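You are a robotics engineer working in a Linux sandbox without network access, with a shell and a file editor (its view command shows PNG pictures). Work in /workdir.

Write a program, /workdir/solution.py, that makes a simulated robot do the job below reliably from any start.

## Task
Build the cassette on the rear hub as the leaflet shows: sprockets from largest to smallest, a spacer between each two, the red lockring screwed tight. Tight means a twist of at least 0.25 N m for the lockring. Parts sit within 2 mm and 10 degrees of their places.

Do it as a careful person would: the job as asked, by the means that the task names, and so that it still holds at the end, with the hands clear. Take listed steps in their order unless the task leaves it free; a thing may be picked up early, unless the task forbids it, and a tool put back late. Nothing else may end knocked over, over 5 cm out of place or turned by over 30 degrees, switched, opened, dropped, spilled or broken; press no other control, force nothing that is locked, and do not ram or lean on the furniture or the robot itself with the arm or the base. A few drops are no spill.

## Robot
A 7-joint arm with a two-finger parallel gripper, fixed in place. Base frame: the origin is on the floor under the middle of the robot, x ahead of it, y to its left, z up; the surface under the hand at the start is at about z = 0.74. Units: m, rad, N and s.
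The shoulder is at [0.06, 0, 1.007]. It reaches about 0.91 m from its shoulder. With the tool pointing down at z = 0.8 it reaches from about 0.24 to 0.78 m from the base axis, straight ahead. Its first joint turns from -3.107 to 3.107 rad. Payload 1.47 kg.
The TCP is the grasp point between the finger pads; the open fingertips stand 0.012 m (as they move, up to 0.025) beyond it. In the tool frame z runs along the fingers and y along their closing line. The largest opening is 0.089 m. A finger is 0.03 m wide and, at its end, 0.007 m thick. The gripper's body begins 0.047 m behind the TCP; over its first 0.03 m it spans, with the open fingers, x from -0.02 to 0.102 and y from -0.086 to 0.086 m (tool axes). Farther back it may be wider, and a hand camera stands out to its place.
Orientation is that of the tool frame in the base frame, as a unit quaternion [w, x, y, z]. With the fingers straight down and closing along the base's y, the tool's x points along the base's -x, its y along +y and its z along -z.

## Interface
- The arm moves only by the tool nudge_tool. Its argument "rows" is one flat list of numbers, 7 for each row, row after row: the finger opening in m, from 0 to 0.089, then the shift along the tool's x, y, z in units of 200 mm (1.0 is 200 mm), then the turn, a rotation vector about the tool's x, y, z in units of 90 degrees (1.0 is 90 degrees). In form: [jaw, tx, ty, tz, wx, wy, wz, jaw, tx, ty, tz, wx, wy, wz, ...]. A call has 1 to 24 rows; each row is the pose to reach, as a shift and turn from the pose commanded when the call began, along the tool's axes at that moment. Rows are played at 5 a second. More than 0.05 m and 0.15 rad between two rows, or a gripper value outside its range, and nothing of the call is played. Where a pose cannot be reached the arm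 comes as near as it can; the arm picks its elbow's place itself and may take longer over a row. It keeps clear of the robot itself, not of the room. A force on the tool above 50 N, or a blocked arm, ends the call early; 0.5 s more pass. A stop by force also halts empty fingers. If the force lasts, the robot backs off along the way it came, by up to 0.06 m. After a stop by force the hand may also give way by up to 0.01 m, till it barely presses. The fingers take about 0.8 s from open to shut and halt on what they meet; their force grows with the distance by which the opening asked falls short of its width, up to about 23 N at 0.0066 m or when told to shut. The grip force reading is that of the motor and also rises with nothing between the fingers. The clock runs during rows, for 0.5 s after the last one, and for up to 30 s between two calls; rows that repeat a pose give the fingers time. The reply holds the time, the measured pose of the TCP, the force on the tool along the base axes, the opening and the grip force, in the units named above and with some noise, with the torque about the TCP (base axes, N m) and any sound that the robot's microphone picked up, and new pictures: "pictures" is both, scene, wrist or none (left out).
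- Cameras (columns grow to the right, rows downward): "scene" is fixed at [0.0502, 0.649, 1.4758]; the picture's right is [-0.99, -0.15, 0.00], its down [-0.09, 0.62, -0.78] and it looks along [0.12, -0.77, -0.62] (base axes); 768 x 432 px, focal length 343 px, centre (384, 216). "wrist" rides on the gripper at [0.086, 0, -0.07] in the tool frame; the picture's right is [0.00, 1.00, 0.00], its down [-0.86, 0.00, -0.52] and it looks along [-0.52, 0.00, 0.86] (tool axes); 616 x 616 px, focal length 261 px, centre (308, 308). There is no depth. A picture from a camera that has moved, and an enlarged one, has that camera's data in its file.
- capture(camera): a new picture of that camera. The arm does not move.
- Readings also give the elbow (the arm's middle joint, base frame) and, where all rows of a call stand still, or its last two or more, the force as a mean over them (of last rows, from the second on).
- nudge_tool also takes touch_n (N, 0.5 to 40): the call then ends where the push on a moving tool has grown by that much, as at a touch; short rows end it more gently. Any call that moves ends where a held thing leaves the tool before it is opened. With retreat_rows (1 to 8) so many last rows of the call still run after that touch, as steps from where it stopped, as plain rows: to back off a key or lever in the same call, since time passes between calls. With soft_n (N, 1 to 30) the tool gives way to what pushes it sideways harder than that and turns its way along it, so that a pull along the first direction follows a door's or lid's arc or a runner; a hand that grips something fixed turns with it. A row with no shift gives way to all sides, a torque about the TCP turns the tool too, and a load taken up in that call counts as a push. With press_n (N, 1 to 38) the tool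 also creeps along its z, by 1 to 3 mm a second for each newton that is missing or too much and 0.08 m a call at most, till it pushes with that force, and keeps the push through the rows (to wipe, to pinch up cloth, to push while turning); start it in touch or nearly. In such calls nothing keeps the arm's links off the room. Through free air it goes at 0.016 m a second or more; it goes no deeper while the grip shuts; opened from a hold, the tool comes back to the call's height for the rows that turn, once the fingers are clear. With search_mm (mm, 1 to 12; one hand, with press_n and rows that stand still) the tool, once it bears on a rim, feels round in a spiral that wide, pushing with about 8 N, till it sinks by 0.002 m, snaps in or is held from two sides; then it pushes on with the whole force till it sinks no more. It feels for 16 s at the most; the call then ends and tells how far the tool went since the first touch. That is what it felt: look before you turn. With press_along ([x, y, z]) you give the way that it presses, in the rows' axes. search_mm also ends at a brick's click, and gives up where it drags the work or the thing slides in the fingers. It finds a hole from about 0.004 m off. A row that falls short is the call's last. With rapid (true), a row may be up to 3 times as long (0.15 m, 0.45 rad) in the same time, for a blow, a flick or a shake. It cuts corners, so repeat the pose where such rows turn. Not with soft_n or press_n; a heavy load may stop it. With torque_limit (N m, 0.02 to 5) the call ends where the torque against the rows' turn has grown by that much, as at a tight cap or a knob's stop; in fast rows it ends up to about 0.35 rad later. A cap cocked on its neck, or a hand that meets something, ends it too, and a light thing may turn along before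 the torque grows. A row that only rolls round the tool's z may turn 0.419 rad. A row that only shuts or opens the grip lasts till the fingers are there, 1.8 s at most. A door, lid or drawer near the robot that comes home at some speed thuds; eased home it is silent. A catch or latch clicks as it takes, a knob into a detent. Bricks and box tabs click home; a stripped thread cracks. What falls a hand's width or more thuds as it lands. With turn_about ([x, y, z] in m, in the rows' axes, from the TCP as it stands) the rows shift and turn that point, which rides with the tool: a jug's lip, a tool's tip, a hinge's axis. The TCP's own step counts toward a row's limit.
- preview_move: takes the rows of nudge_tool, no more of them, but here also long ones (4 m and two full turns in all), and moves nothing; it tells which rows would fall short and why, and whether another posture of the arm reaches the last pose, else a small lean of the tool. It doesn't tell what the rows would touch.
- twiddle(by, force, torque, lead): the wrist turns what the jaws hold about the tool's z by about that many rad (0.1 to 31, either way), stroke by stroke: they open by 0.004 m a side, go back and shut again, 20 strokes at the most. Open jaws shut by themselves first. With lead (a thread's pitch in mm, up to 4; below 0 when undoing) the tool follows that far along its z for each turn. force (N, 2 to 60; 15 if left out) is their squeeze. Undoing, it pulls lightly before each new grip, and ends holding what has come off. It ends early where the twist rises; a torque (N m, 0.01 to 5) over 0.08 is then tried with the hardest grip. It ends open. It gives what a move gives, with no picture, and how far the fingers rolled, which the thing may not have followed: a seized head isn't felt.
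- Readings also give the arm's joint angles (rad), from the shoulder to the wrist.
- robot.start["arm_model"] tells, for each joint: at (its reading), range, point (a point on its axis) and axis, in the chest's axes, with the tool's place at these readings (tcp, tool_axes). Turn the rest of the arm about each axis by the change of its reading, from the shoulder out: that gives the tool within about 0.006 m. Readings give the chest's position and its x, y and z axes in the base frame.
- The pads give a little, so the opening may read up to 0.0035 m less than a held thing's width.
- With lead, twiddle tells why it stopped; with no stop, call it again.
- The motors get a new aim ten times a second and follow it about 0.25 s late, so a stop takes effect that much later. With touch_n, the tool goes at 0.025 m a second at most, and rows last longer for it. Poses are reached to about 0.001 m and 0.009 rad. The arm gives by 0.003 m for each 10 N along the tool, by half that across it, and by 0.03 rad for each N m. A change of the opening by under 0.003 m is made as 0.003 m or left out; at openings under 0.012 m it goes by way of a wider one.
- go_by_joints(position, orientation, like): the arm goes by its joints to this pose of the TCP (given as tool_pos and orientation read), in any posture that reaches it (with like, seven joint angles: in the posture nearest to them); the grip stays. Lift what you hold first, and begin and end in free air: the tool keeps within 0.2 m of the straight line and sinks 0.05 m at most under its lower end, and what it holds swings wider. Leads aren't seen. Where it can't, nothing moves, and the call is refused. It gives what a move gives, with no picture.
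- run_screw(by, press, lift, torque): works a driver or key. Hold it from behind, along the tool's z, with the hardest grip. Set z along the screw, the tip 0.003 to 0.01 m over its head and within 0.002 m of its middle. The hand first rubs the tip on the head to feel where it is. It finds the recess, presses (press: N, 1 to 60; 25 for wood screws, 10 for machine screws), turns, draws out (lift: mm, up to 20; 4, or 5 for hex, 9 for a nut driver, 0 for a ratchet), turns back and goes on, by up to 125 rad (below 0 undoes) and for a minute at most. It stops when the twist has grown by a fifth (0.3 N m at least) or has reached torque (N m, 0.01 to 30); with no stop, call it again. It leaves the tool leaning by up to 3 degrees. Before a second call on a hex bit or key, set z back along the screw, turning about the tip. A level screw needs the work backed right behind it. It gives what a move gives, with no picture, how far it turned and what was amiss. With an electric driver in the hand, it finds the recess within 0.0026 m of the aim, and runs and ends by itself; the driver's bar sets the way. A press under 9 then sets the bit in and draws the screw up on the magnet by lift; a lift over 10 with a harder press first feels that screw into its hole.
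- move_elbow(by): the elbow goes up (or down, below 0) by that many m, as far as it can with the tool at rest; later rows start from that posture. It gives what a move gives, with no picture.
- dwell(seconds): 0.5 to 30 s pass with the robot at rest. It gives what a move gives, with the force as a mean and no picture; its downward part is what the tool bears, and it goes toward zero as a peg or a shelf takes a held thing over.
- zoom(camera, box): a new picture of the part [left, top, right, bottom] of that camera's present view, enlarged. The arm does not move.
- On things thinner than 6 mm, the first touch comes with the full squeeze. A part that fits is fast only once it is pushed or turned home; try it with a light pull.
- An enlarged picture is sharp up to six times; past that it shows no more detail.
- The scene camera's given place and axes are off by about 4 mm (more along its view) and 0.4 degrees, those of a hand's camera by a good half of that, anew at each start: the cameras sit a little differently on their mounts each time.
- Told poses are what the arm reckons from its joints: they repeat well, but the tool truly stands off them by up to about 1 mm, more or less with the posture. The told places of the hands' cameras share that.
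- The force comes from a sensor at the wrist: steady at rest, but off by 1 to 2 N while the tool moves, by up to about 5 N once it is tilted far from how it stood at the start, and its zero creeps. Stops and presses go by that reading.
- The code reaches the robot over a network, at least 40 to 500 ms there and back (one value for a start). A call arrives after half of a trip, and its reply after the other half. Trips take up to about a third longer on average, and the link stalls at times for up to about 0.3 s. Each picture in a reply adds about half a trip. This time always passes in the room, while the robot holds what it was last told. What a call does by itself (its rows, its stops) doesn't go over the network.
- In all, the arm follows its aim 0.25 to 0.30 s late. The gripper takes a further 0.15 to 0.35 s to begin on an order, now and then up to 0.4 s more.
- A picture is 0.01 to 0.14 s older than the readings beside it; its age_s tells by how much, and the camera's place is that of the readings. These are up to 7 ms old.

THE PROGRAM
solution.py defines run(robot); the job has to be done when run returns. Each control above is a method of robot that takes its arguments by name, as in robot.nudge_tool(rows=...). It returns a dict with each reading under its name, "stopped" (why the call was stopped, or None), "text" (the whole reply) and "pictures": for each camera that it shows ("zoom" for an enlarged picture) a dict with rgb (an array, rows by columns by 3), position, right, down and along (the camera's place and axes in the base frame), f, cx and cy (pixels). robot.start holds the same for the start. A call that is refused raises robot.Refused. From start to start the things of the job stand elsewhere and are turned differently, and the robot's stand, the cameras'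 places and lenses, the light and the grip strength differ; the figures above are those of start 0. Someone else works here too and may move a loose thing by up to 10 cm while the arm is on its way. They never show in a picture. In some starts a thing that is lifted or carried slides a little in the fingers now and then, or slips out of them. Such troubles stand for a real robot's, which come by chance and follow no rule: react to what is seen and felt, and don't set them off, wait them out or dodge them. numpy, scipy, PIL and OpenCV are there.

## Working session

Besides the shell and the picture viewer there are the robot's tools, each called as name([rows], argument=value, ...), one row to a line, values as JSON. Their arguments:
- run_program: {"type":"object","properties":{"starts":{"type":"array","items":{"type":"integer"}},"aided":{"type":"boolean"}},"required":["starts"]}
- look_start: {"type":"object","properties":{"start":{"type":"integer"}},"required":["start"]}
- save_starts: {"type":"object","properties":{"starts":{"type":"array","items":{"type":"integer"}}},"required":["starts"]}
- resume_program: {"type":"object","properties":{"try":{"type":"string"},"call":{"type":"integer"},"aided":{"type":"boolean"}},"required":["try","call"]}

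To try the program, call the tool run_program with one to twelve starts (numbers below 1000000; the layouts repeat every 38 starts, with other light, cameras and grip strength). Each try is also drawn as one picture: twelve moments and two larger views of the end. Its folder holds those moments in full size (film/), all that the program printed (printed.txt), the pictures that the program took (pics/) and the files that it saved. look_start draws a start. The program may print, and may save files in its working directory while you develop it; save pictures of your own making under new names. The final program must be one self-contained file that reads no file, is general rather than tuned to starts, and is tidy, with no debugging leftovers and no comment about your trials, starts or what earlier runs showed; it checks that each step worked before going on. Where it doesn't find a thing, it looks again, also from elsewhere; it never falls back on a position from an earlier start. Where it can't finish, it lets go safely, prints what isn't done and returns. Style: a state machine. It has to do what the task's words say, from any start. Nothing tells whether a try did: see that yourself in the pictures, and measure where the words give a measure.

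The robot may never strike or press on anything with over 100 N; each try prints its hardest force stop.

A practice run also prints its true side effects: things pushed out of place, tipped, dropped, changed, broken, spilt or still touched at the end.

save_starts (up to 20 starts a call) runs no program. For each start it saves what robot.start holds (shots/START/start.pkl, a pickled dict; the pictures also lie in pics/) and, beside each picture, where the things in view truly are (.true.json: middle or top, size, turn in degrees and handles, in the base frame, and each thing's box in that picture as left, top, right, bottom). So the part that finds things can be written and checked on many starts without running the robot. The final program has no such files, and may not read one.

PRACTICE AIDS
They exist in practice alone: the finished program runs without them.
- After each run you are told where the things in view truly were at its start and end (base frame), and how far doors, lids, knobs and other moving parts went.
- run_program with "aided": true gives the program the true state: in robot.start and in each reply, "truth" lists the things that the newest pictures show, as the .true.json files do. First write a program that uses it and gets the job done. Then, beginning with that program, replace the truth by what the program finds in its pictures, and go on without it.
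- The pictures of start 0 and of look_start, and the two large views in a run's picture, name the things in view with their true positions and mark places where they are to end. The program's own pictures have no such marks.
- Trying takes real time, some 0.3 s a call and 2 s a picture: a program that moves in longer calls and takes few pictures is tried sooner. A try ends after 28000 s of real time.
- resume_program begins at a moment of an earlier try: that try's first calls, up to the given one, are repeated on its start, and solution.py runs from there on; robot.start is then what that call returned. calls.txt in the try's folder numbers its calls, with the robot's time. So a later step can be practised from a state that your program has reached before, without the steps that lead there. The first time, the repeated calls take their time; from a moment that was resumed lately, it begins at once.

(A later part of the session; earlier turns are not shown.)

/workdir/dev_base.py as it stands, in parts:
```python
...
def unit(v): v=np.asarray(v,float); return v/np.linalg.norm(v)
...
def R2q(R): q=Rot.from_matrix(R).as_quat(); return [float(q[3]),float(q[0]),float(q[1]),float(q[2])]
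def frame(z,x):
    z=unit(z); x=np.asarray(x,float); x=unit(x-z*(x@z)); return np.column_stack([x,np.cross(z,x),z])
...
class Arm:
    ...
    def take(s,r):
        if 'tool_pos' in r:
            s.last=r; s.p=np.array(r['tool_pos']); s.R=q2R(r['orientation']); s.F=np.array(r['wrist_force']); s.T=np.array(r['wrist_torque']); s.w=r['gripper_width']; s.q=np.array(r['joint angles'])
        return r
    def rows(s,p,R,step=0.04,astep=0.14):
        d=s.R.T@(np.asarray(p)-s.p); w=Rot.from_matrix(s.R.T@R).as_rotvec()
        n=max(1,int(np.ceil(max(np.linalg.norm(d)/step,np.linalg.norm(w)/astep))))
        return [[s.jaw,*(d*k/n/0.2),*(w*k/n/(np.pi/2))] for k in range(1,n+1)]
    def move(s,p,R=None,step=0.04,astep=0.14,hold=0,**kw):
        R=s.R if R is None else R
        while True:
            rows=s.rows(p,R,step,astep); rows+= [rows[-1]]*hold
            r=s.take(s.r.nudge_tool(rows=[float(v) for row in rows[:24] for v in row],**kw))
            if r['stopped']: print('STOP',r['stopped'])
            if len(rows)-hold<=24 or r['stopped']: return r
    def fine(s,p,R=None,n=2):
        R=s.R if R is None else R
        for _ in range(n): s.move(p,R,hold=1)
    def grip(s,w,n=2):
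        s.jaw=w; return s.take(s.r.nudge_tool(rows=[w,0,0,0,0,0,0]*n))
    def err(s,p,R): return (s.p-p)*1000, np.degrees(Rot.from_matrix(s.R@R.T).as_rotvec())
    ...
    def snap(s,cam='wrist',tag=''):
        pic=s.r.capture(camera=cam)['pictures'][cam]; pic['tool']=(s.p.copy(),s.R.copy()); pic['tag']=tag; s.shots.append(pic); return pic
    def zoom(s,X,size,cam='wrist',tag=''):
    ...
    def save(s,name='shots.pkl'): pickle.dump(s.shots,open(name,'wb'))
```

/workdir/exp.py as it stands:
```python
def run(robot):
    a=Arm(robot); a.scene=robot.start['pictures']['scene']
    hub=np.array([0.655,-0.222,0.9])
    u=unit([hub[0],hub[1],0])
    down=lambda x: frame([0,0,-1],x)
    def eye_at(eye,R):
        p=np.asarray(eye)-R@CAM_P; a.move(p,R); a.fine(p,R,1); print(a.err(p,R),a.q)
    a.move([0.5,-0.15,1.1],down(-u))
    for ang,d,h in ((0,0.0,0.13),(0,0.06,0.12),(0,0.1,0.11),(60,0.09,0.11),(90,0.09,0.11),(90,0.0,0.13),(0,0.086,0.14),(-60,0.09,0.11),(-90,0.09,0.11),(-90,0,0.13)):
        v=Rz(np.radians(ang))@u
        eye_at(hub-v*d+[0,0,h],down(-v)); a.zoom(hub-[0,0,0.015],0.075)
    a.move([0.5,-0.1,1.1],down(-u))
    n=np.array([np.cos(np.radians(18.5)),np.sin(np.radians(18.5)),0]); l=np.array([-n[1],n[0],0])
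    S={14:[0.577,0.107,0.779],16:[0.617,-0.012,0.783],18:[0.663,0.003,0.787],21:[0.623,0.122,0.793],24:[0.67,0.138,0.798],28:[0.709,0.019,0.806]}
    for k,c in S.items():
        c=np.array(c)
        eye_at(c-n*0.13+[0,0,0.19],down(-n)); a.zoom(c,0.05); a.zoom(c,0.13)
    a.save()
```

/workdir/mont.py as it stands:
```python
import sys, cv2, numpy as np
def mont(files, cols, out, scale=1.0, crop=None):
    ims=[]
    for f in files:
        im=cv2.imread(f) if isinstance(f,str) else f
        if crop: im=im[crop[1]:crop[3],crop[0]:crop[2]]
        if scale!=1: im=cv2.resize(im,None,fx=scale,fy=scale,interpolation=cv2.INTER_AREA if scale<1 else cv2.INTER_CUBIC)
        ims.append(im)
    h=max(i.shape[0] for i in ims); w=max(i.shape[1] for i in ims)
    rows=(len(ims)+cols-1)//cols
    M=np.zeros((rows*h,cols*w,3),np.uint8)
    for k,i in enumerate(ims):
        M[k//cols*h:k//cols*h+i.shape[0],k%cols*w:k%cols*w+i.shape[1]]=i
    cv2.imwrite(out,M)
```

View /workdir/v/m1.png

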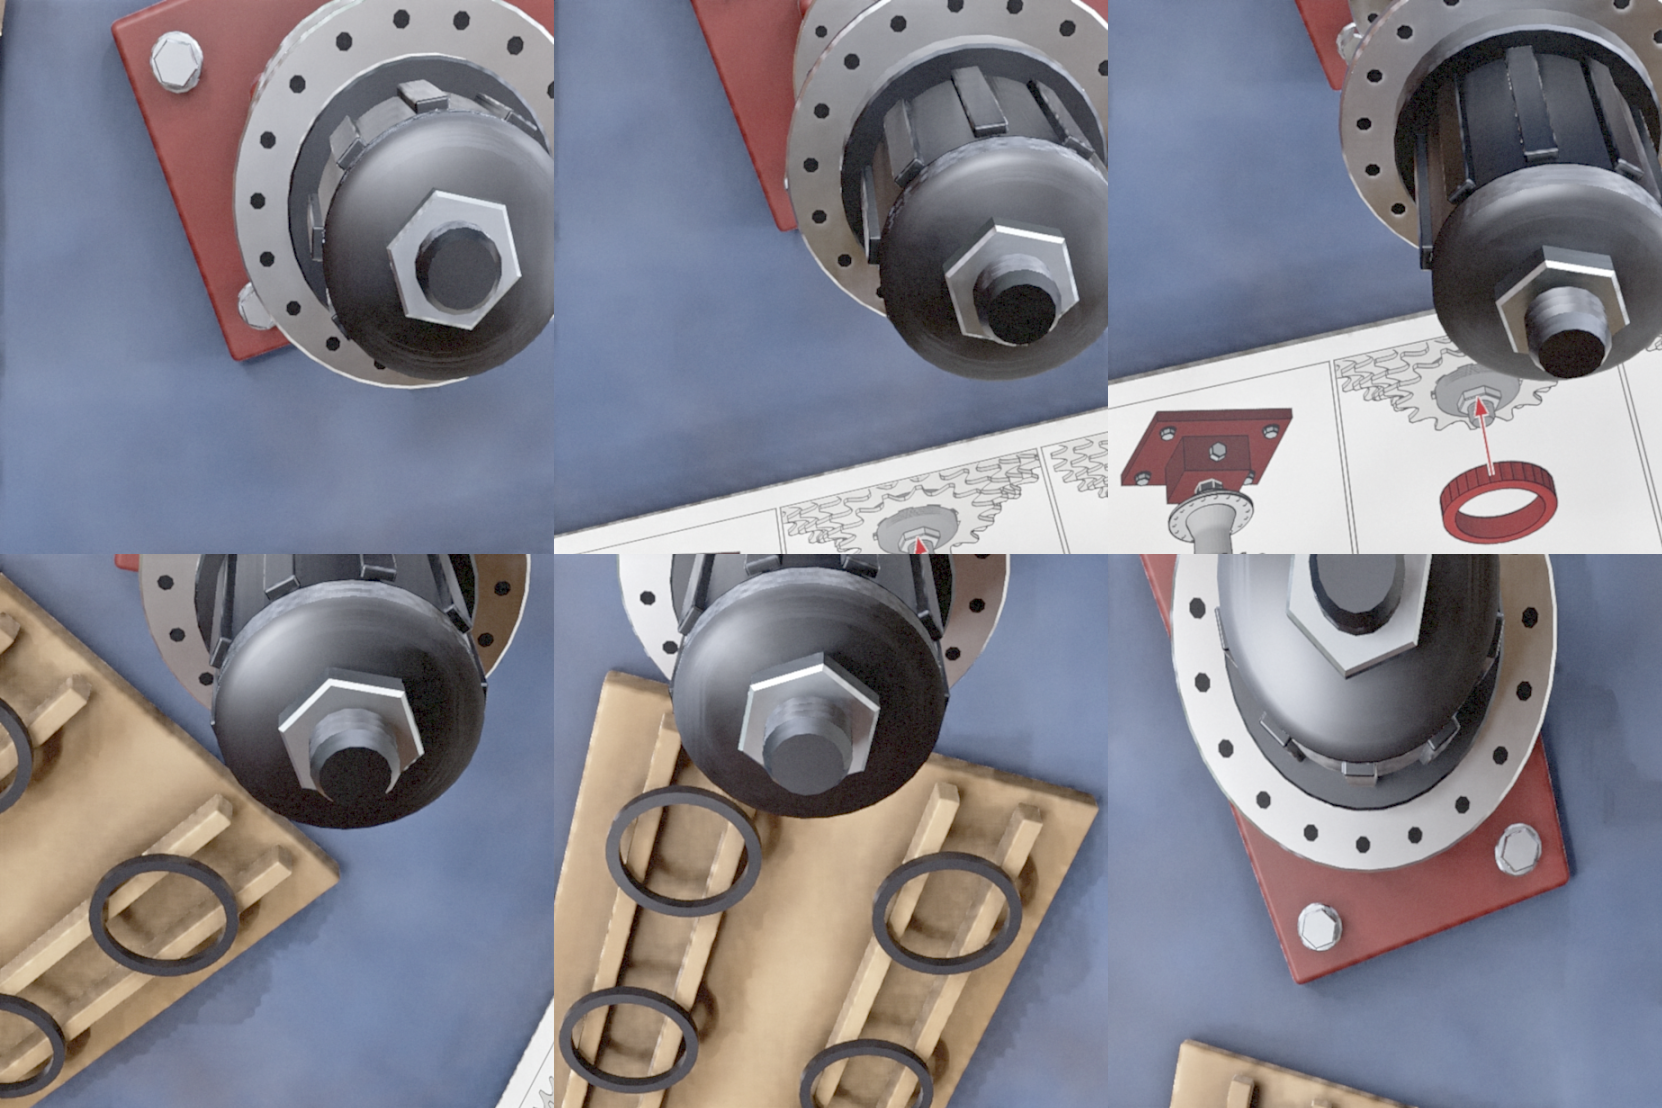

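View /workdir/v/m2.png

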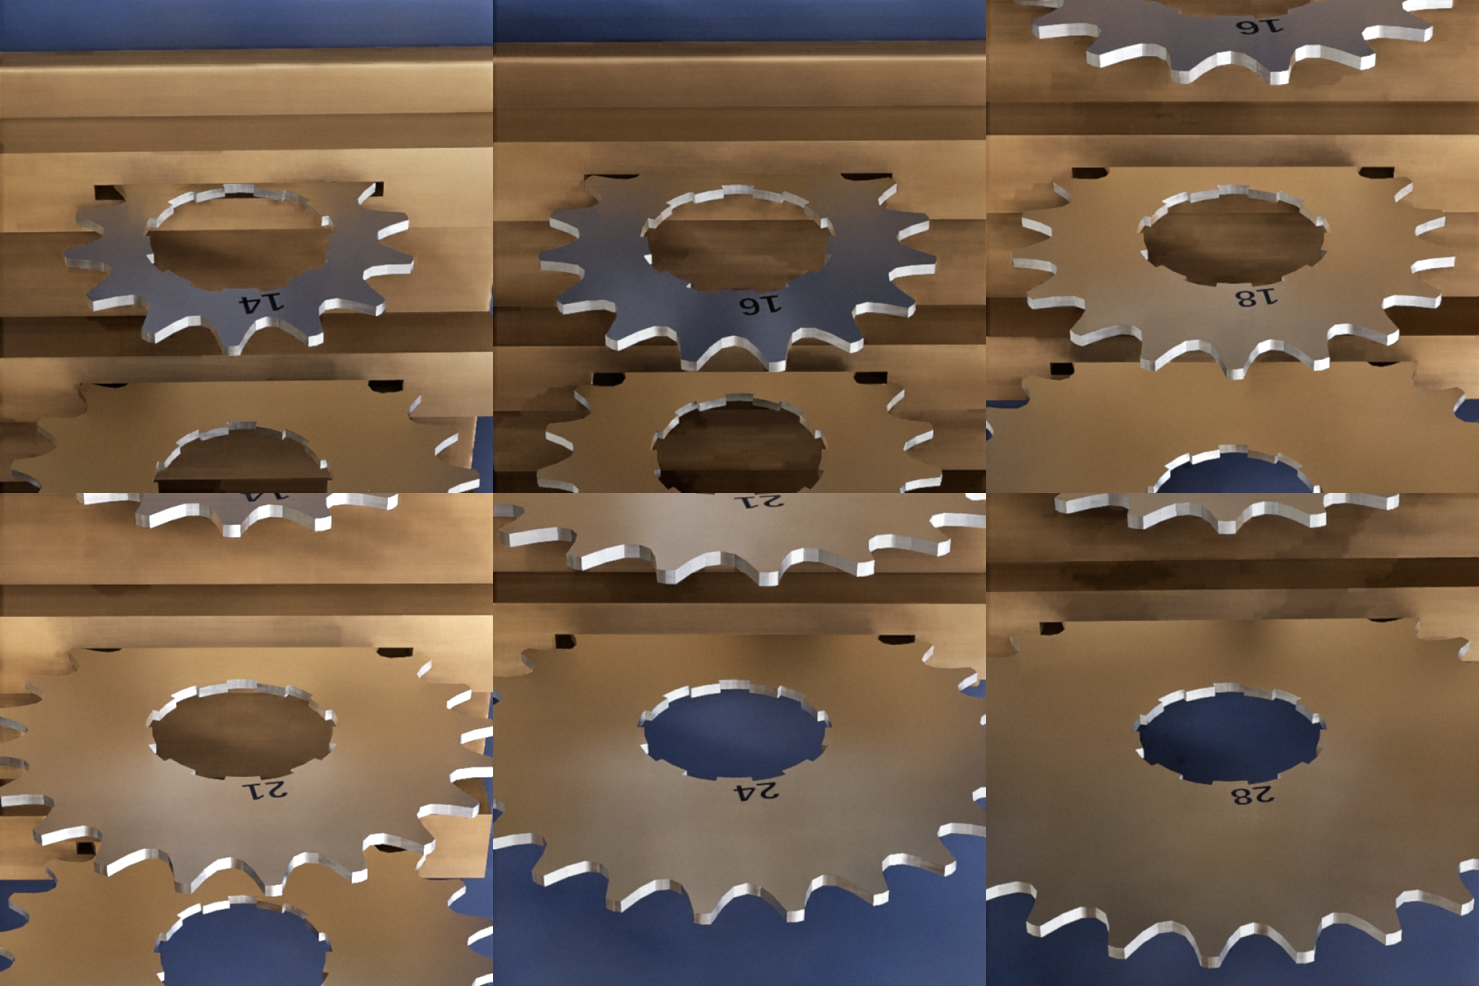

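```bash
cd /workdir; cat > geo.py <<'E'
import numpy as np, cv2, pickle
from dev_base import *
def camC(P): return np.column_stack([P['right'],P['down'],P['along']])
def proj(P,X):
    v=(np.asarray(X)-P['position'])@camC(P); return np.stack([P['cx']+P['f']*v[...,0]/v[...,2],P['cy']+P['f']*v[...,1]/v[...,2]],-1)
def ray(P,uv):
    uv=np.asarray(uv,float); d=np.stack([(uv[...,0]-P['cx'])/P['f'],(uv[...,1]-P['cy'])/P['f'],np.ones(uv.shape[:-1])],-1)@camC(P).T; return d/np.linalg.norm(d,axis=-1,keepdims=True)
def rect(P,c,ex,ey,half,res):
    g=np.arange(-half,half+res/2,res); X=c+g[None,:,None]*ex+g[:,None,None]*ey
    uv=(proj(P,X)-0.5).astype(np.float32); return cv2.remap(P['rgb'],uv[...,0],uv[...,1],cv2.INTER_CUBIC)
def grid(im,half,res,step=0.005):
    im=im.copy(); n=im.shape[0]
    for g in np.arange(-np.floor(half/step)*step,half,step):
        k=int(round((g+half)/res)); col=(255,255,0) if abs(g)>1e-6 else (255,0,0)
        im[k,::4]=col; im[::4,k]=col
    return im
def bgr(i): return i[...,::-1].copy()
E
python3 -c "
from geo import *; from mont import mont
S=pickle.load(open('runs/005_start0/shots.pkl','rb'))
for P in S[:3]:
    p,R=P['tool']; print(R.T@(P['position']-p), (R.T@camC(P)).ravel(),P['f'])
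n=np.array([np.cos(np.radians(18.5)),np.sin(np.radians(18.5)),0]); l=np.array([-n[1],n[0],0])
C={14:[0.577,0.107,0.779],16:[0.617,-0.012,0.783],18:[0.663,0.003,0.787],21:[0.623,0.122,0.793],24:[0.67,0.138,0.798],28:[0.709,0.019,0.806]}
ims=[]
for i,(k,c) in enumerate(C.items()):
    if k in (16,28): ims.append(bgr(grid(rect(S[10+2*i],np.array(c)-n*0.001,-l,np.array([0,0,-1.]),0.04,0.0001),0.04,0.0001)))
mont(ims,2,'v/m1.png')
"
```

```text
[ 0.0855  0.0003 -0.0699] [-0.0022 -0.8555 -0.5179  1.     -0.0022 -0.0005 -0.0007 -0.5179  0.8554] 1269.9
[ 0.0854  0.0004 -0.0705] [-0.0005 -0.8549 -0.5188  1.     -0.001   0.0008 -0.0012 -0.5188  0.8548] 1195.2
[ 0.0852  0.0006 -0.0705] [-0.0012 -0.8555 -0.5177  1.0001 -0.0013  0.0001 -0.0007 -0.5177  0.8555] 1300.7
```

View /workdir/v/m1.png

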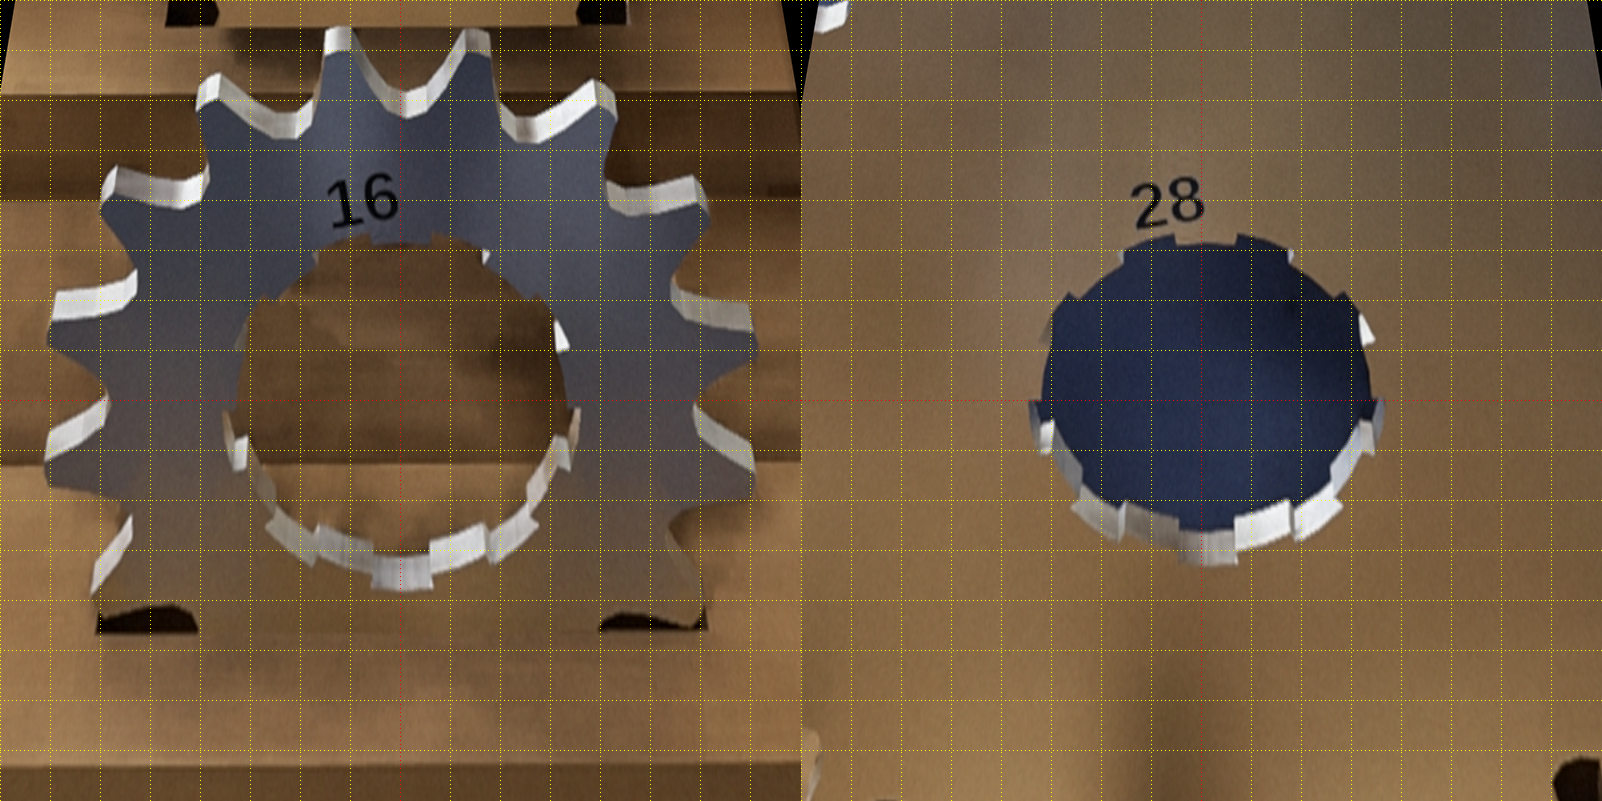

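```bash
cd /workdir; cat > hubfit0.py <<'E'
from geo import *; from mont import mont
from scipy.optimize import least_squares
S=pickle.load(open('runs/005_start0/shots.pkl','rb'))[:10]
s=1/0.9
# axle top centre by hand
obs={0:(457,270),1:(1023-554,313),2:(1570-1108,348),7:(356,776-554),8:(807-554,764-554)}
A=[];b=[]
for i,uv in obs.items():
    d=ray(S[i],np.array(uv)*s); M=np.eye(3)-np.outer(d,d); A.append(M); b.append(M@S[i]['position'])
top=np.linalg.lstsq(np.vstack(A),np.hstack(b))[0]; print(top,[ (M@top-bb)*1000 for M,bb in zip(A,b)])
def holes(P):
    g=cv2.cvtColor(P['rgb'],cv2.COLOR_RGB2GRAY).astype(np.float32); g=cv2.GaussianBlur(g,(0,0),1.2)
    bg=cv2.morphologyEx(g,cv2.MORPH_CLOSE,cv2.getStructuringElement(cv2.MORPH_ELLIPSE,(31,31)))
    m=((g<0.55*bg)&(bg>35)).astype(np.uint8); n,L,st,ce=cv2.connectedComponentsWithStats(m)
    return np.array([ce[i]+0.5 for i in range(1,n) if 80<st[i,4]<450 and st[i,4]>0.65*st[i,2]*st[i,3] and 0.6<st[i,2]/st[i,3]<1.6])
H=[holes(P) for P in S]; print([len(h) for h in H])
for z in np.arange(0.83,0.87,0.004):
    rr=[]
    for P,h in zip(S,H):
        if len(h)==0: continue
        d=ray(P,h); X=P['position']+d*((z-P['position'][2])/d[:,2])[:,None]; rr+=list(np.hypot(*(X[:,:2]-top[:2]).T))
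    rr=np.array(rr); print(round(z,3),np.median(rr),np.median(abs(rr-np.median(rr))))
pickle.dump((top,H),open('v/h.pkl','wb'))
E
python3 hubfit0.py
```

```text
[ 0.6597 -0.1995  0.9034] [array([1.4111, 0.1941, 0.3357]), array([-0.104 , -0.4691, -0.073 ]), array([-0.0208, -0.0262, -0.0167]), array([-0.8284,  0.1209, -0.2439]), array([-0.4579,  0.1803, -0.002 ])]
[10, 11, 7, 13, 13, 13, 8, 3, 3, 11]
0.83 0.026614275495375622 0.003195035889696017
0.834 0.02618171032484199 0.002664827168428238
0.838 0.02602345552420625 0.0026593994241958137
0.842 0.025834283958046836 0.0020259054362267315
0.846 0.02560578541268451 0.0012438800766100405
0.85 0.025380355472162077 0.0005177853626050985
0.854 0.025867707104401713 0.0006347419713931598
0.858 0.026293066635917926 0.0017490696555586445
0.862 0.02672722727793677 0.0027523666499926647
0.866 0.027377687462158608 0.0036804160024092054
0.87 0.028412822304515674 0.0046565354994569375
```

```bash
cd /workdir; cat > hubfit1.py <<'E'
from geo import *; from mont import mont
from scipy.optimize import least_squares
S=pickle.load(open('runs/005_start0/shots.pkl','rb'))[:10]
top,H=pickle.load(open('v/h.pkl','rb'))
def corr(P,x):
    Q=dict(P); C=camC(P); Q['position']=P['position']+C@x[:3]*1e-3; C=C@Rot.from_rotvec(np.radians(x[3:6])).as_matrix(); Q['right'],Q['down'],Q['along']=C.T; return Q
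def pts(P,h,z):
    d=ray(P,h); return (P['position']+d*((z-P['position'][2])/d[:,2])[:,None])[:,:2]
ang=[]
for i,(P,h) in enumerate(zip(S,H)):
    X=pts(P,h,0.8517)-top[:2]; ok=abs(np.hypot(*X.T)-0.0254)<0.002; H[i]=h[ok]; ang+=list(np.arctan2(X[ok,1],X[ok,0]))
ang=np.array(ang)
print([(n,round(abs(np.exp(1j*n*ang).mean()),2)) for n in range(14,26)])
N=max(range(14,26),key=lambda n:abs(np.exp(1j*n*ang).mean())); ph=np.angle(np.exp(1j*N*ang).mean())/N
def res(x,per=False):
    out=[]
    for P,h in zip(S,H):
        X=pts(corr(P,x[5:]),h,x[2])-x[:2]; a=np.arctan2(X[:,1],X[:,0]); k=np.round((a-x[4])*N/2/np.pi); a0=x[4]+k*2*np.pi/N
        out.append((X-x[3]*np.c_[np.cos(a0),np.sin(a0)])*1000)
    if per: return out
    return np.r_[np.vstack(out).ravel()/0.3,x[5:8]/2,x[8:11]/0.2]
r=least_squares(res,np.r_[top[:2],0.8517,0.0254,ph,np.zeros(6)],x_scale=[1e-3]*4+[0.01]+[1]*3+[0.1]*3); x=r.x; print(N,x,np.degrees(x[4]))
for o in res(x,True): print(len(o),o.mean(0),o.std(0))
pickle.dump(x,open('v/x.pkl','wb'))
# side view: vertical plane through the axis
P=corr(S[2],x[5:]); c=np.array([x[0],x[1],0.875]); v=c-P['position']; v[2]=0; v=unit(v); l=np.array([v[1],-v[0],0])
g=lambda im:(255*(im/255.)**0.45).astype(np.uint8)
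ims=[]
for i in (2,6):
    P=corr(S[i],x[5:])
    th=np.radians(np.linspace(100,240,700)); z=np.arange(0.900,0.850,-0.0001)
    X=np.stack(np.broadcast_arrays(x[0]+0.0173*np.cos(th)[None],x[1]+0.0173*np.sin(th)[None],z[:,None]),-1)
    uv=(proj(P,X)-0.5).astype(np.float32); im=g(cv2.remap(P['rgb'],uv[...,0],uv[...,1],cv2.INTER_CUBIC)); im[::50,::4]=(255,255,0); im[::4,::50]=(255,255,0); ims.append(bgr(im))
for i,z in ((9,0.8875),(0,0.8875)):
    P=corr(S[i],x[5:]); ims.append(bgr(grid(g(rect(P,np.array([x[0],x[1],z]),np.array([1.,0,0]),np.array([0,-1.,0]),0.025,0.00008)),0.025,0.00008)))
mont(ims,2,'v/m1.png')
E
python3 hubfit1.py
```

```text
[(14, np.float64(0.11)), (15, np.float64(0.05)), (16, np.float64(0.12)), (17, np.float64(0.56)), (18, np.float64(0.89)), (19, np.float64(0.49)), (20, np.float64(0.05)), (21, np.float64(0.1)), (22, np.float64(0.06)), (23, np.float64(0.08)), (24, np.float64(0.03)), (25, np.float64(0.03))]
18 [ 0.66   -0.1999  0.8538  0.025   0.1709 -0.1364  0.7129  1.2247 -0.2011  0.0287  0.2202] 9.793375139738007
10 [-0.1303 -0.1086] [0.0377 0.0408]
10 [ 0.0496 -0.0402] [0.0653 0.0782]
6 [-0.2172 -0.2154] [0.0482 0.1185]
10 [0.0285 0.063 ] [0.0333 0.0866]
10 [0.048  0.0663] [0.0271 0.0841]
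10 [0.0421 0.0569] [0.0314 0.084 ]
7 [0.0197 0.1309] [0.0188 0.0225]
3 [ 0.0466 -0.0251] [0.0242 0.0161]
3 [0.0448 0.2103] [0.0204 0.0387]
11 [ 0.0464 -0.0504] [0.033  0.0286]
```

View /workdir/v/m1.png

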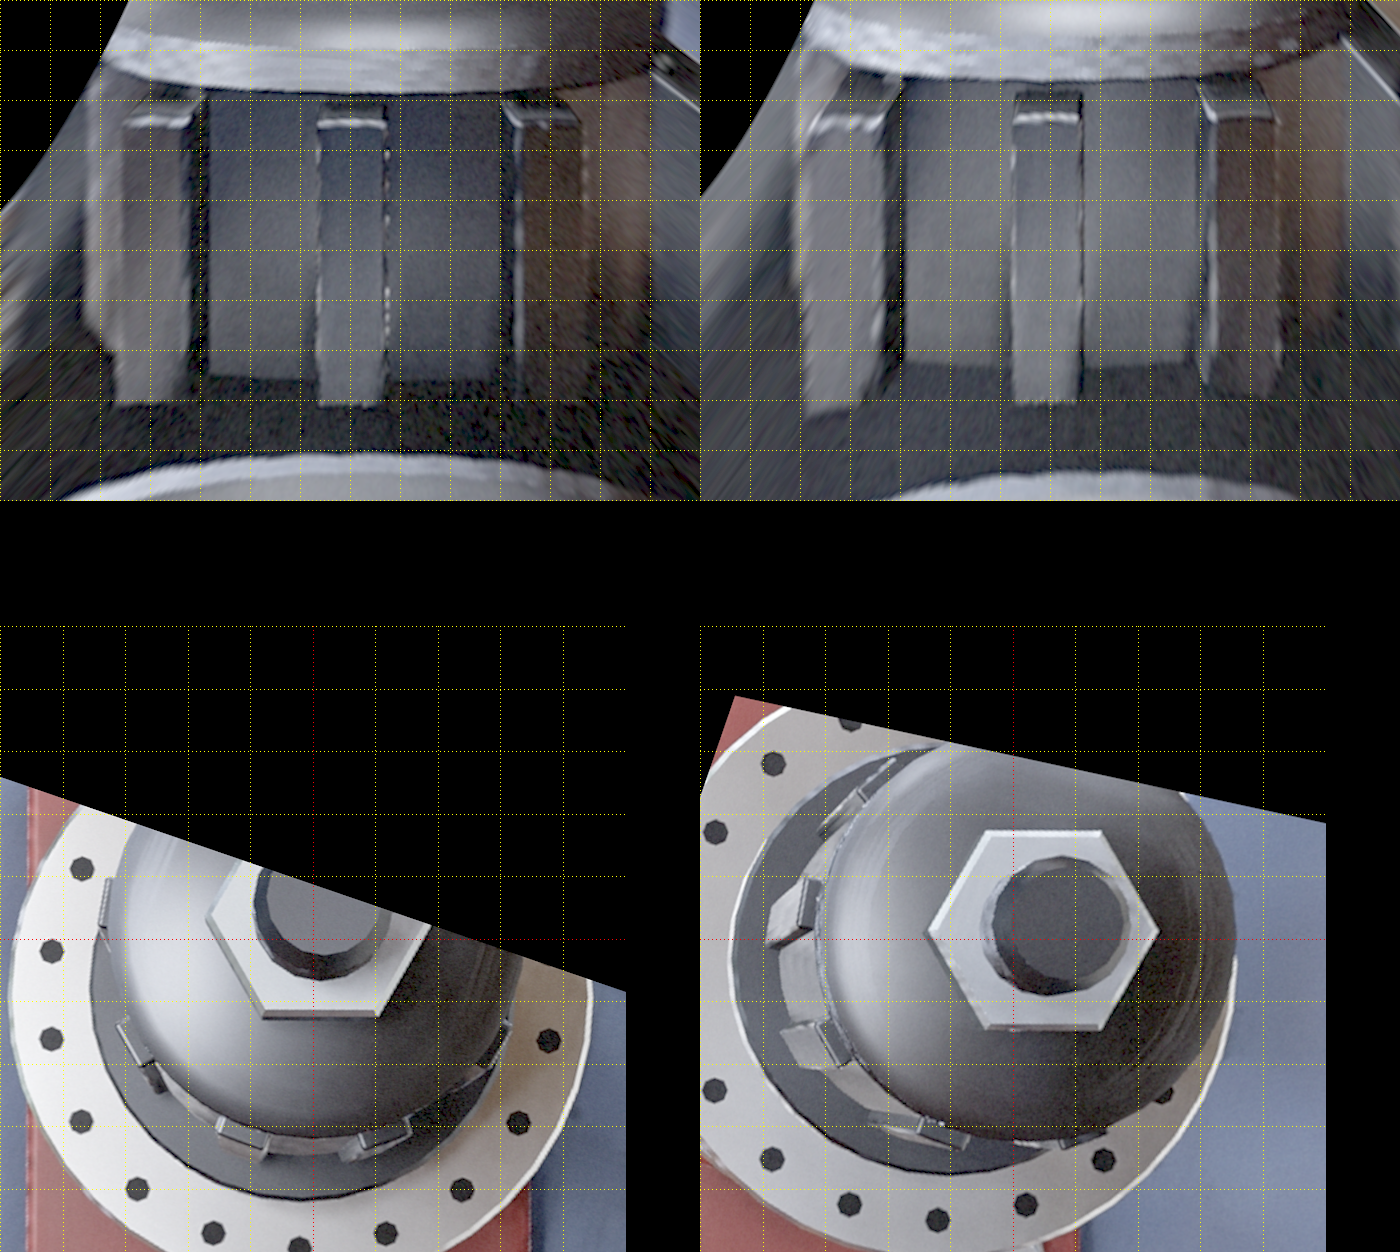

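```bash
cd /workdir
cat > kin.py <<'E'
from dev_base import *
class Kin:
    def __init__(s,start):
        m=start['arm_model']; o=np.array(start['chest position']); A=np.array(start['chest axes']).T
        s.at=np.array(m['at']); s.lim=np.array(m['range']); s.pt=np.array(m['point'])@A.T+o; s.ax=np.array(m['axis'])@A.T; s.ax/=np.linalg.norm(s.ax,axis=1)[:,None]
        s.tcp=A@m['tcp']+o; s.R0=A@np.array(m['tool_axes']).T
    def fk(s,q):
        R=np.eye(3); t=np.zeros(3); P=[];X=[]
        for p,a,d in zip(s.pt,s.ax,np.asarray(q)-s.at):
            P.append(R@p+t); X.append(R@a); r=cv2.Rodrigues(a*d)[0]; t=t+R@(p-r@p); R=R@r
        return R@s.tcp+t,R@s.R0,np.array(P),np.array(X)
    def ik(s,p,R,q,it=60):
        q=np.array(q,float)
        for _ in range(it):
            tp,tR,P,X=s.fk(q); e=np.r_[p-tp,0.3*cv2.Rodrigues(R@tR.T)[0].ravel()]
            if np.linalg.norm(e)<1e-4: break
            J=np.vstack([np.cross(X,tp-P).T,0.3*X.T]); dq=J.T@np.linalg.solve(J@J.T+1e-4*np.eye(6),e)
            q=np.clip(q+dq*min(1,0.3/abs(dq).max()),s.lim[:,0]+0.05,s.lim[:,1]-0.05)
        return q,np.linalg.norm(e)
E
python3 -c "
from kin import *
K=Kin(pickle.load(open('shots/0/start.pkl','rb')))
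d=pickle.load(open('shots/7/start.pkl','rb')); print(K.fk(d['joint angles'])[:2],d['tool_pos'])
print(K.fk(np.zeros(7)))
for r in (0.45,0.55,0.62,0.7):
  for q0 in ([0,0,0,1,0,-0.8,1.57],[0,0,0,1,3.0,0.8,-1.57]):
    q,e=K.ik(np.array([r,0,0.89]),frame([1,0,0],[0,-1,0]),q0); print(r,q,round(e,4),K.fk(q)[2][[3,4]].ravel())
for r in (0.45,0.6,0.7,0.76,0.775):
    q,e=K.ik(np.array([r,0,0.86]),frame([0,0,-1],[0,-1,0]),[0,0,0,1,0,1,1.5]); print(r,q,round(e,4),K.fk(q)[2][[3,4]].ravel())
"

```

```text
(array([0.1931, 0.4125, 1.1204]), array([[-1.    , -0.0008, -0.0015],
       [-0.0008,  1.    , -0.0021],
       [ 0.0015, -0.0021, -1.    ]])) [0.1933, 0.4124, 1.1211]
(array([-0.0409,  0.    ,  1.8893]), array([[-1.    ,  0.0004,  0.    ],
       [-0.0004, -1.    , -0.0001],
       [ 0.    , -0.0001,  1.    ]]), array([[ 0.0602,  0.0002,  1.007 ],
       [ 0.0602,  0.0002,  1.007 ],
       [ 0.0601,  0.0002,  1.3   ],
       [ 0.1127,  0.0003,  1.3   ],
       [ 0.0351,  0.0002,  1.6424],
       [ 0.0351,  0.0002,  1.6424],
       [-0.0409,  0.0001,  1.7395]]), array([[ 0.    ,  0.    ,  1.    ],
       [-0.0004,  1.    ,  0.    ],
       [-0.    , -0.0001,  1.    ],
       [-0.0004,  1.    ,  0.0001],
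       [-0.0001, -0.0001,  1.    ],
       [-0.0004,  1.    ,  0.0001],
       [ 0.    , -0.0001,  1.    ]]))
0.45 [-0.0225  1.0662  0.0144  3.0858 -0.0185 -1.6081  1.542 ] 0.3839 [ 0.342  -0.0052  1.1027  0.0932  0.0017  0.855 ]
0.45 [ 0.1953 -0.0453 -0.2076  3.1091  3.0043  1.4994 -1.5797] 0.0482 [ 0.0996 -0.003   1.302   0.2032 -0.001   0.9666]
0.55 [-0.0026  0.8386  0.0015  2.5738 -0.0013 -1.6081  1.5693] 0.0924 [ 0.3132 -0.0002  1.1638  0.2963  0.0002  0.8131]
0.55 [-0.2119  0.1698  0.1969  2.7842  3.0043  1.3792 -1.6005] 0.0452 [ 0.1603 -0.0107  1.2871  0.3016 -0.0025  0.9657]
0.62 [-0.0004  0.8525 -0.0006  2.3464 -0.0005 -1.6081  1.5712] 0.0079 [0.3153 0.0002 1.1603 0.3731 0.0001 0.814 ]
0.62 [-0.3072  0.3186  0.2879  2.5409  3.0043  1.2733 -1.6499] 0.0383 [ 0.1977 -0.0277  1.2695  0.3721 -0.0062  0.9655]
0.7 [-0.0004  0.9257 -0.0006  2.0675 -0.0004 -1.4225  1.5713] 0.0 [0.3259 0.0002 1.1412 0.4532 0.0001 0.814 ]
0.7 [-0.3605  0.4989  0.3533  2.2422  3.0043  1.1363 -1.7158] 0.031 [ 0.2382 -0.0474  1.2407  0.4525 -0.0111  0.965 ]
0.45 [-0.0094 -0.0994  0.0085  2.4883  0.0012  0.7527  1.5695] 0.0 [0.0833 0.0005 1.3038 0.374  0.0002 1.1068]
0.6 [-0.0095  0.3506  0.0095  1.9075 -0.0043  0.8835  1.5735] 0.0 [ 0.2101 -0.0006  1.2641  0.524  -0.0001  1.1068]
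0.7 [-0.0063  0.6829  0.0079  1.3827 -0.0057  1.076   1.5738] 0.0 [ 0.2858 -0.0007  1.2012  0.624  -0.0001  1.1068]
0.76 [-0.004   0.9851  0.0075  0.8609 -0.0065  1.2956  1.5731] 0.0 [ 0.3334 -0.0003  1.1252  0.684  -0.0001  1.1068]
0.775 [-0.0025  1.1481  0.0064  0.5671 -0.006   1.4263  1.5722] 0.0 [ 0.3489 -0.      1.0794  0.699  -0.      1.1068]
```

```bash
cd /workdir; sed -n '2,$p' kin.py > kin_body.py; cat > exp.py <<'E'
def az(d): return np.array([np.cos(np.radians(d)),np.sin(np.radians(d)),0])
UP=np.array([0,0,1.])
def run(robot):
    a=Arm(robot); a.scene=robot.start['pictures']['scene']; K=Kin(robot.start)
    def goj(p,R,like):
        q,e=K.ik(p,R,like); print('plan',q,e)
        r=a.take(robot.go_by_joints(position=[float(v) for v in p],orientation=R2q(R),like=[float(v) for v in q])); print('goj',r['t'],r['stopped'],a.q,a.err(p,R))
    c=np.array([0.709,0.019,0.806]); n=az(18.3); 
    R=frame(-UP,np.cross(n,UP)); print(R)   # camera to the right
    g=c+UP*(0.021+0.0245)-n*0.001
    goj(g+UP*0.12-n*0.05,R,[0,0.5,0,1.3,0,1.0,1.3])
    a.grip(0.024)
    a.move(g+UP*0.06,R); a.fine(g+UP*0.06,R); print(a.q,a.err(g+UP*0.06,R)); a.snap()
    a.move(g,R,step=0.015); a.fine(g,R); print(a.q,a.err(g,R),a.F); a.snap()
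    r=a.grip(0.0,3); print(r['text']); a.snap(); a.zoom(c+UP*0.03,0.15,'scene')
    a.move(g+UP*0.04,R,step=0.01); print(a.last['text'])
    a.move(g+UP*0.17-n*0.1,R); print(a.q,a.F,a.T); a.snap()
    hub=np.array([0.660,-0.200,0.888]); z=az(10+40)
    up_axis=-R[:,1]@n  # +1 when tool y points to the number face
    y=UP*np.sign(up_axis); Rh=np.column_stack([np.cross(y,z),y,z]); print(Rh)
    ph=hub-z*0.0455+UP*0.1
    print(robot.preview_move(rows=[float(v) for v in a.rows(ph,Rh)[-1]])['text'])
    a.move(ph,Rh); print(a.last['text'],a.err(ph,Rh)); a.snap(); a.zoom(hub+UP*0.08,0.35,'scene')
    a.save()
E
cat dev_base.py kin_body.py exp.py > solution.py
```

```text
(no output)
```

run_program(starts=[0])

```text
start 0: the program ran to its end; ended at 29 s after 20 calls; force stops 0; side effects: cs cog28 is still touched; picture: runs/006_start0/film.png
truly, at the start (base frame, m): twenty-eight tooth sprocket middle [0.709, 0.019, 0.806], turned -72.0 degrees; sprocket spacer middle [0.586, -0.303, 0.759], turned -125.0 degrees; twenty-four tooth sprocket middle [0.67, 0.138, 0.798], turned -72.0 degrees; sprocket spacer middle [0.543, -0.365, 0.759], turned -125.0 degrees; twenty-one tooth sprocket middle [0.623, 0.122, 0.793], turned -72.0 degrees; sprocket spacer middle [0.499, -0.426, 0.759], turned -125.0 degrees; eighteen tooth sprocket middle [0.663, 0.003, 0.787], turned -72.0 degrees; sprocket spacer middle [0.648, -0.347, 0.759], turned -125.0 degrees; sixteen tooth sprocket middle [0.617, -0.012, 0.783], turned -71.0 degrees; sprocket spacer middle [0.605, -0.409, 0.759], turned -125.0 degrees; fourteen tooth sprocket middle [0.577, 0.107, 0.779], turned -71.0 degrees; lockring middle [0.561, -0.47, 0.761], turned -125.0 degrees
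truly, at the end (base frame, m): twenty-eight tooth sprocket middle [0.661, -0.2, 0.987], turned 150.0 degrees; sprocket spacer middle [0.586, -0.303, 0.759], turned -125.0 degrees; twenty-four tooth sprocket middle [0.669, 0.137, 0.798], turned -72.0 degrees; sprocket spacer middle [0.543, -0.365, 0.759], turned -125.0 degrees; twenty-one tooth sprocket middle [0.622, 0.122, 0.793], turned -72.0 degrees; sprocket spacer middle [0.499, -0.426, 0.759], turned -125.0 degrees; eighteen tooth sprocket middle [0.663, 0.003, 0.787], turned -72.0 degrees; sprocket spacer middle [0.648, -0.347, 0.759], turned -125.0 degrees; sixteen tooth sprocket middle [0.615, -0.012, 0.783], turned -72.0 degrees; sprocket spacer middle [0.605, -0.409, 0.759], turned -125.0 degrees; fourteen tooth sprocket middle [0.576, 0.107, 0.779], turned -72.0 degrees; lockring middle [0.561, -0.47, 0.761], turned -125.0 degrees; leaflet middle [0.877, -0.244, 0.873], turned -93.0 degrees; spacer board middle [0.574, -0.387, 0.748], turned -125.0 degrees; sprocket rack middle [0.644, 0.06, 0.751], turned -72.0 degrees
[[ 0.314  -0.9494 -0.    ]
 [-0.9494 -0.314  -0.    ]
 [ 0.      0.     -1.    ]]
plan [-0.0031  0.4494  0.0097  1.429  -0.0045  1.2632  1.2589] 1.6918826408747576e-06
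goj 5.0 None [ 0.009  0.454 -0.003  1.422 -0.002  1.269  1.257] (array([ 0.0207,  0.1136, -0.1   ]), array([-0.1858,  0.1342,  0.0918]))
[ 0.033  0.677 -0.005  1.243 -0.002  1.229  1.29 ] (array([-0.6506, -0.086 ,  0.1   ]), array([-0.2787,  0.2014, -0.4811]))
[ 0.035  0.726 -0.007  1.335  0.     1.079  1.278] (array([ 0.3494, -0.286 , -0.4   ]), array([-0.2271, -0.1187,  0.0918])) [-0.2 -0.1  0. ]
t: 17.7
tool_pos: [0.7084, 0.0184, 0.8511]
orientation: [0.0, 0.811, -0.585, 0.002]
wrist_force: [0.2, 0.0, 0.1]
mean force: [0.18, 0.02, 0.04]
wrist_torque: [0.02, -0.07, 0.0]
gripper_width: 0.0021
grip_force: 20.1
joint angles: [0.035, 0.726, -0.007, 1.337, 0.002, 1.075, 1.278]
elbow: [0.2939, 0.008, 1.191]
joints allow a turn about the tool's z of: [1.92, -4.712]
chest position: [0.0002, 0.0002, 1.007]
chest axes: [[1.0, 0.0, 0.0], [0.0, 1.0, 0.0], [0.0, 0.0, 1.0]]
t: 20.3
tool_pos: [0.7087, 0.019, 0.8922]
orientation: [0.0, 0.811, -0.585, -0.005]
wrist_force: [0.1, -0.1, -1.5]
wrist_torque: [0.01, 0.0, -0.01]
gripper_width: 0.0021
grip_force: 19.9
joint angles: [0.031, 0.698, -0.007, 1.262, 0.009, 1.189, 1.274]
elbow: [0.288, 0.0071, 1.198]
joints allow a turn about the tool's z of: [1.92, -4.712]
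chest position: [0.0002, 0.0002, 1.007]
chest axes: [[1.0, 0.0, 0.0], [0.0, 1.0, 0.0], [0.0, 0.0, 1.0]]
[ 0.007  0.257 -0.031  1.562  0.003  1.321  1.232] [-0.1 -0.1 -1.3] [ 0.01 -0.01  0.  ]
[[-0.766   0.      0.6428]
 [ 0.6428  0.      0.766 ]
 [ 0.      1.      0.    ]]
every row is in reach
t: 27.7
tool_pos: [0.6324, -0.2347, 0.9872]
orientation: [0.242, 0.238, 0.665, 0.665]
wrist_force: [0.2, -1.3, -1.0]
wrist_torque: [-0.15, 0.04, 0.15]
gripper_width: 0.0021
grip_force: 19.9
joint angles: [-0.785, 0.688, -0.033, 1.592, 1.51, 1.676, 2.424]
elbow: [0.2189, -0.161, 1.2001]
joints allow a turn about the tool's z of: [0.524, -5.411]
chest position: [0.0002, 0.0002, 1.007]
chest axes: [[1.0, 0.0, -0.0001], [0.0, 1.0, 0.0], [0.0001, 0.0, 1.0]] (array([ 1.6468,  0.155 , -0.8   ]), array([-0.1109, -0.3046,  0.3107]))
```

```bash
cd /workdir; cat runs/006_start0/calls.txt | tr '\n' ';'; python3 -c "
from mont import *
import glob
F=sorted(glob.glob('runs/006_start0/pics/*.png'))[2:]
print(F)
mont([F[i] for i in (1,4,5)],3,'v/m1.png',0.8); mont([F[3],F[6]],2,'v/m2.png',1)
"
```

```text
1 5.0 s go_by_joints;2 7.0 s nudge_tool;3 8.3 s nudge_tool;4 9.5 s nudge_tool;5 10.8 s nudge_tool;6 11.0 s capture;7 12.9 s nudge_tool;8 14.2 s nudge_tool;9 15.4 s nudge_tool;10 15.6 s capture;11 17.7 s nudge_tool;12 18.0 s capture;13 18.4 s zoom;14 20.3 s nudge_tool;15 22.2 s nudge_tool;16 22.5 s capture;17 22.9 s preview_move;18 27.7 s nudge_tool;19 28.0 s capture;20 28.4 s zoom;['runs/006_start0/pics/008_wrist.png', 'runs/006_start0/pics/012_wrist.png', 'runs/006_start0/pics/015_wrist.png', 'runs/006_start0/pics/016_zoom.png', 'runs/006_start0/pics/019_wrist.png', 'runs/006_start0/pics/023_wrist.png', 'runs/006_start0/pics/025_zoom.png']
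```

View /workdir/v/m1.png

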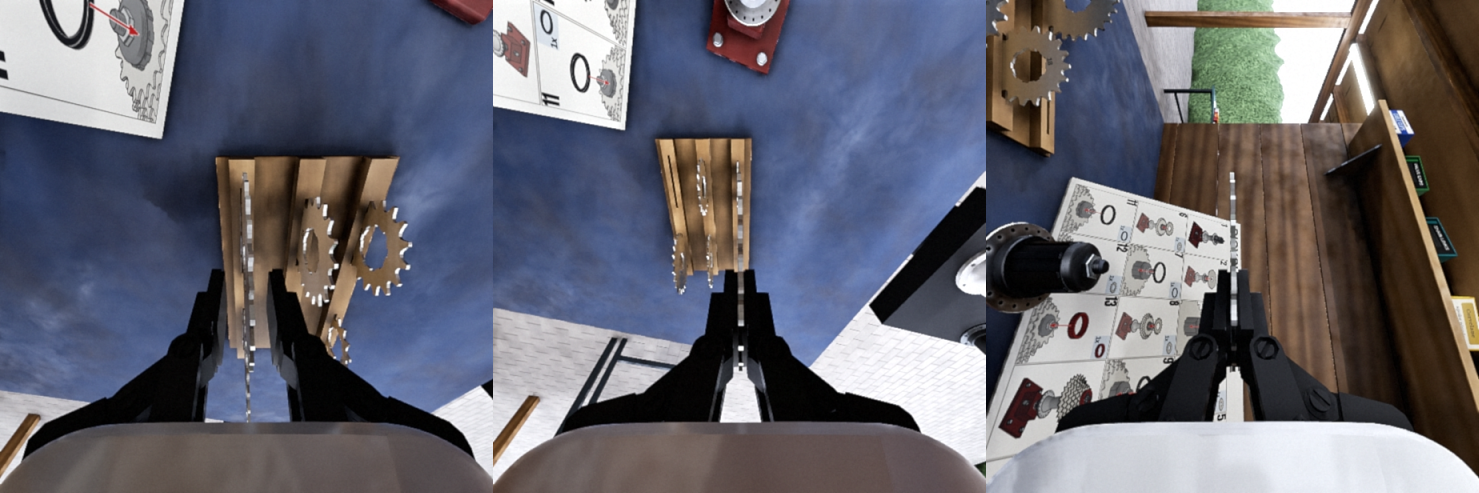

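View /workdir/v/m2.png

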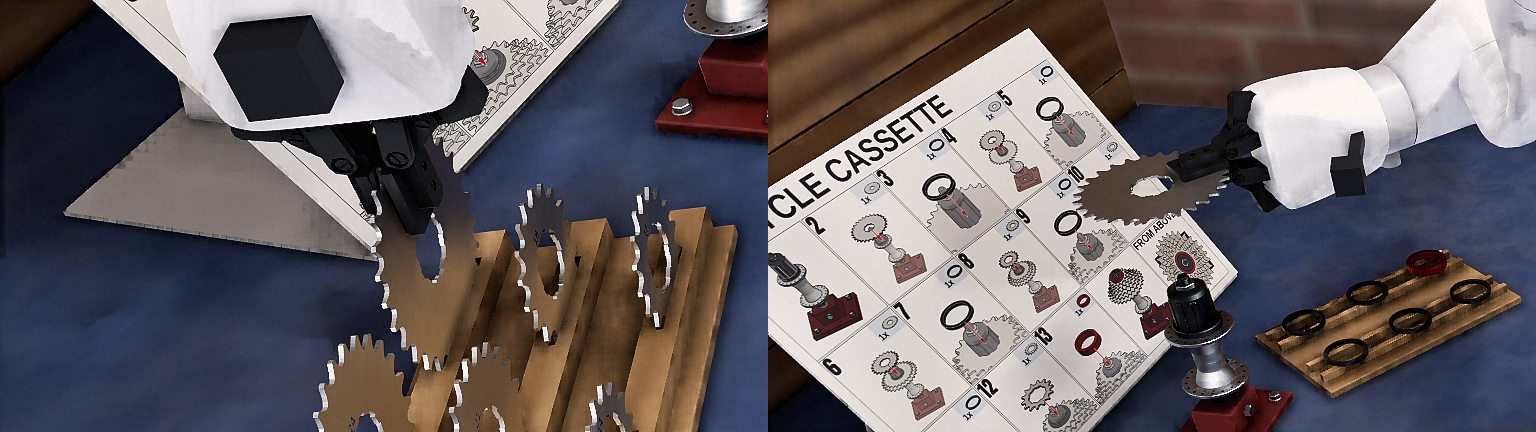

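```bash
cd /workdir; cat > exp.py <<'E'
def az(d): return np.array([np.cos(np.radians(d)),np.sin(np.radians(d)),0])
UP=np.array([0,0,1.])
def run(robot):
    a=Arm(robot); a.jaw=0
    hub=np.array([0.660,-0.200,0.888]); z=az(50); y=UP; Rh=np.column_stack([np.cross(y,z),y,z])
    ph=hub-z*0.0455
    def rel(d,w=(0,0,0),n=1,hold=2,**kw):
        d=a.R.T@d; w=a.R.T@np.array(w,float)
        rows=[[a.jaw,*(d*k/n/0.2),*(w*k/n/(np.pi/2))] for k in range(1,n+1)]; rows+=[rows[-1]]*hold
        r=a.take(robot.nudge_tool(rows=[float(v) for row in rows for v in row],**kw))
        e=a.err(ph,Rh); print(r['t'],np.round(e[0],1),np.round(e[1],1),r.get('mean force'),a.T,a.q,r['stopped'])
    a.move(ph+UP*0.03,Rh)
    for i in range(3): rel(np.zeros(3))
    for i in range(6): rel(np.array([0.0003,0,0]))
    for i in range(6): rel(np.array([-0.0003,0,0]))
    for i in range(5): rel(np.zeros(3),(0,0,0.003))
    for i in range(5): rel(np.zeros(3),(0,0,-0.003))
    a.zoom(hub+UP*0.015,0.09)
    for i in range(4): rel(np.array([0,0,-0.005]))
    for i in range(12): 
        rel(np.array([0,0,-0.0015]))
        if abs(a.F[2])>15: break
    a.zoom(hub+UP*0.0,0.09)
    a.save()
E
cat dev_base.py kin_body.py exp.py > solution.py
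```

```text
(no output)
```

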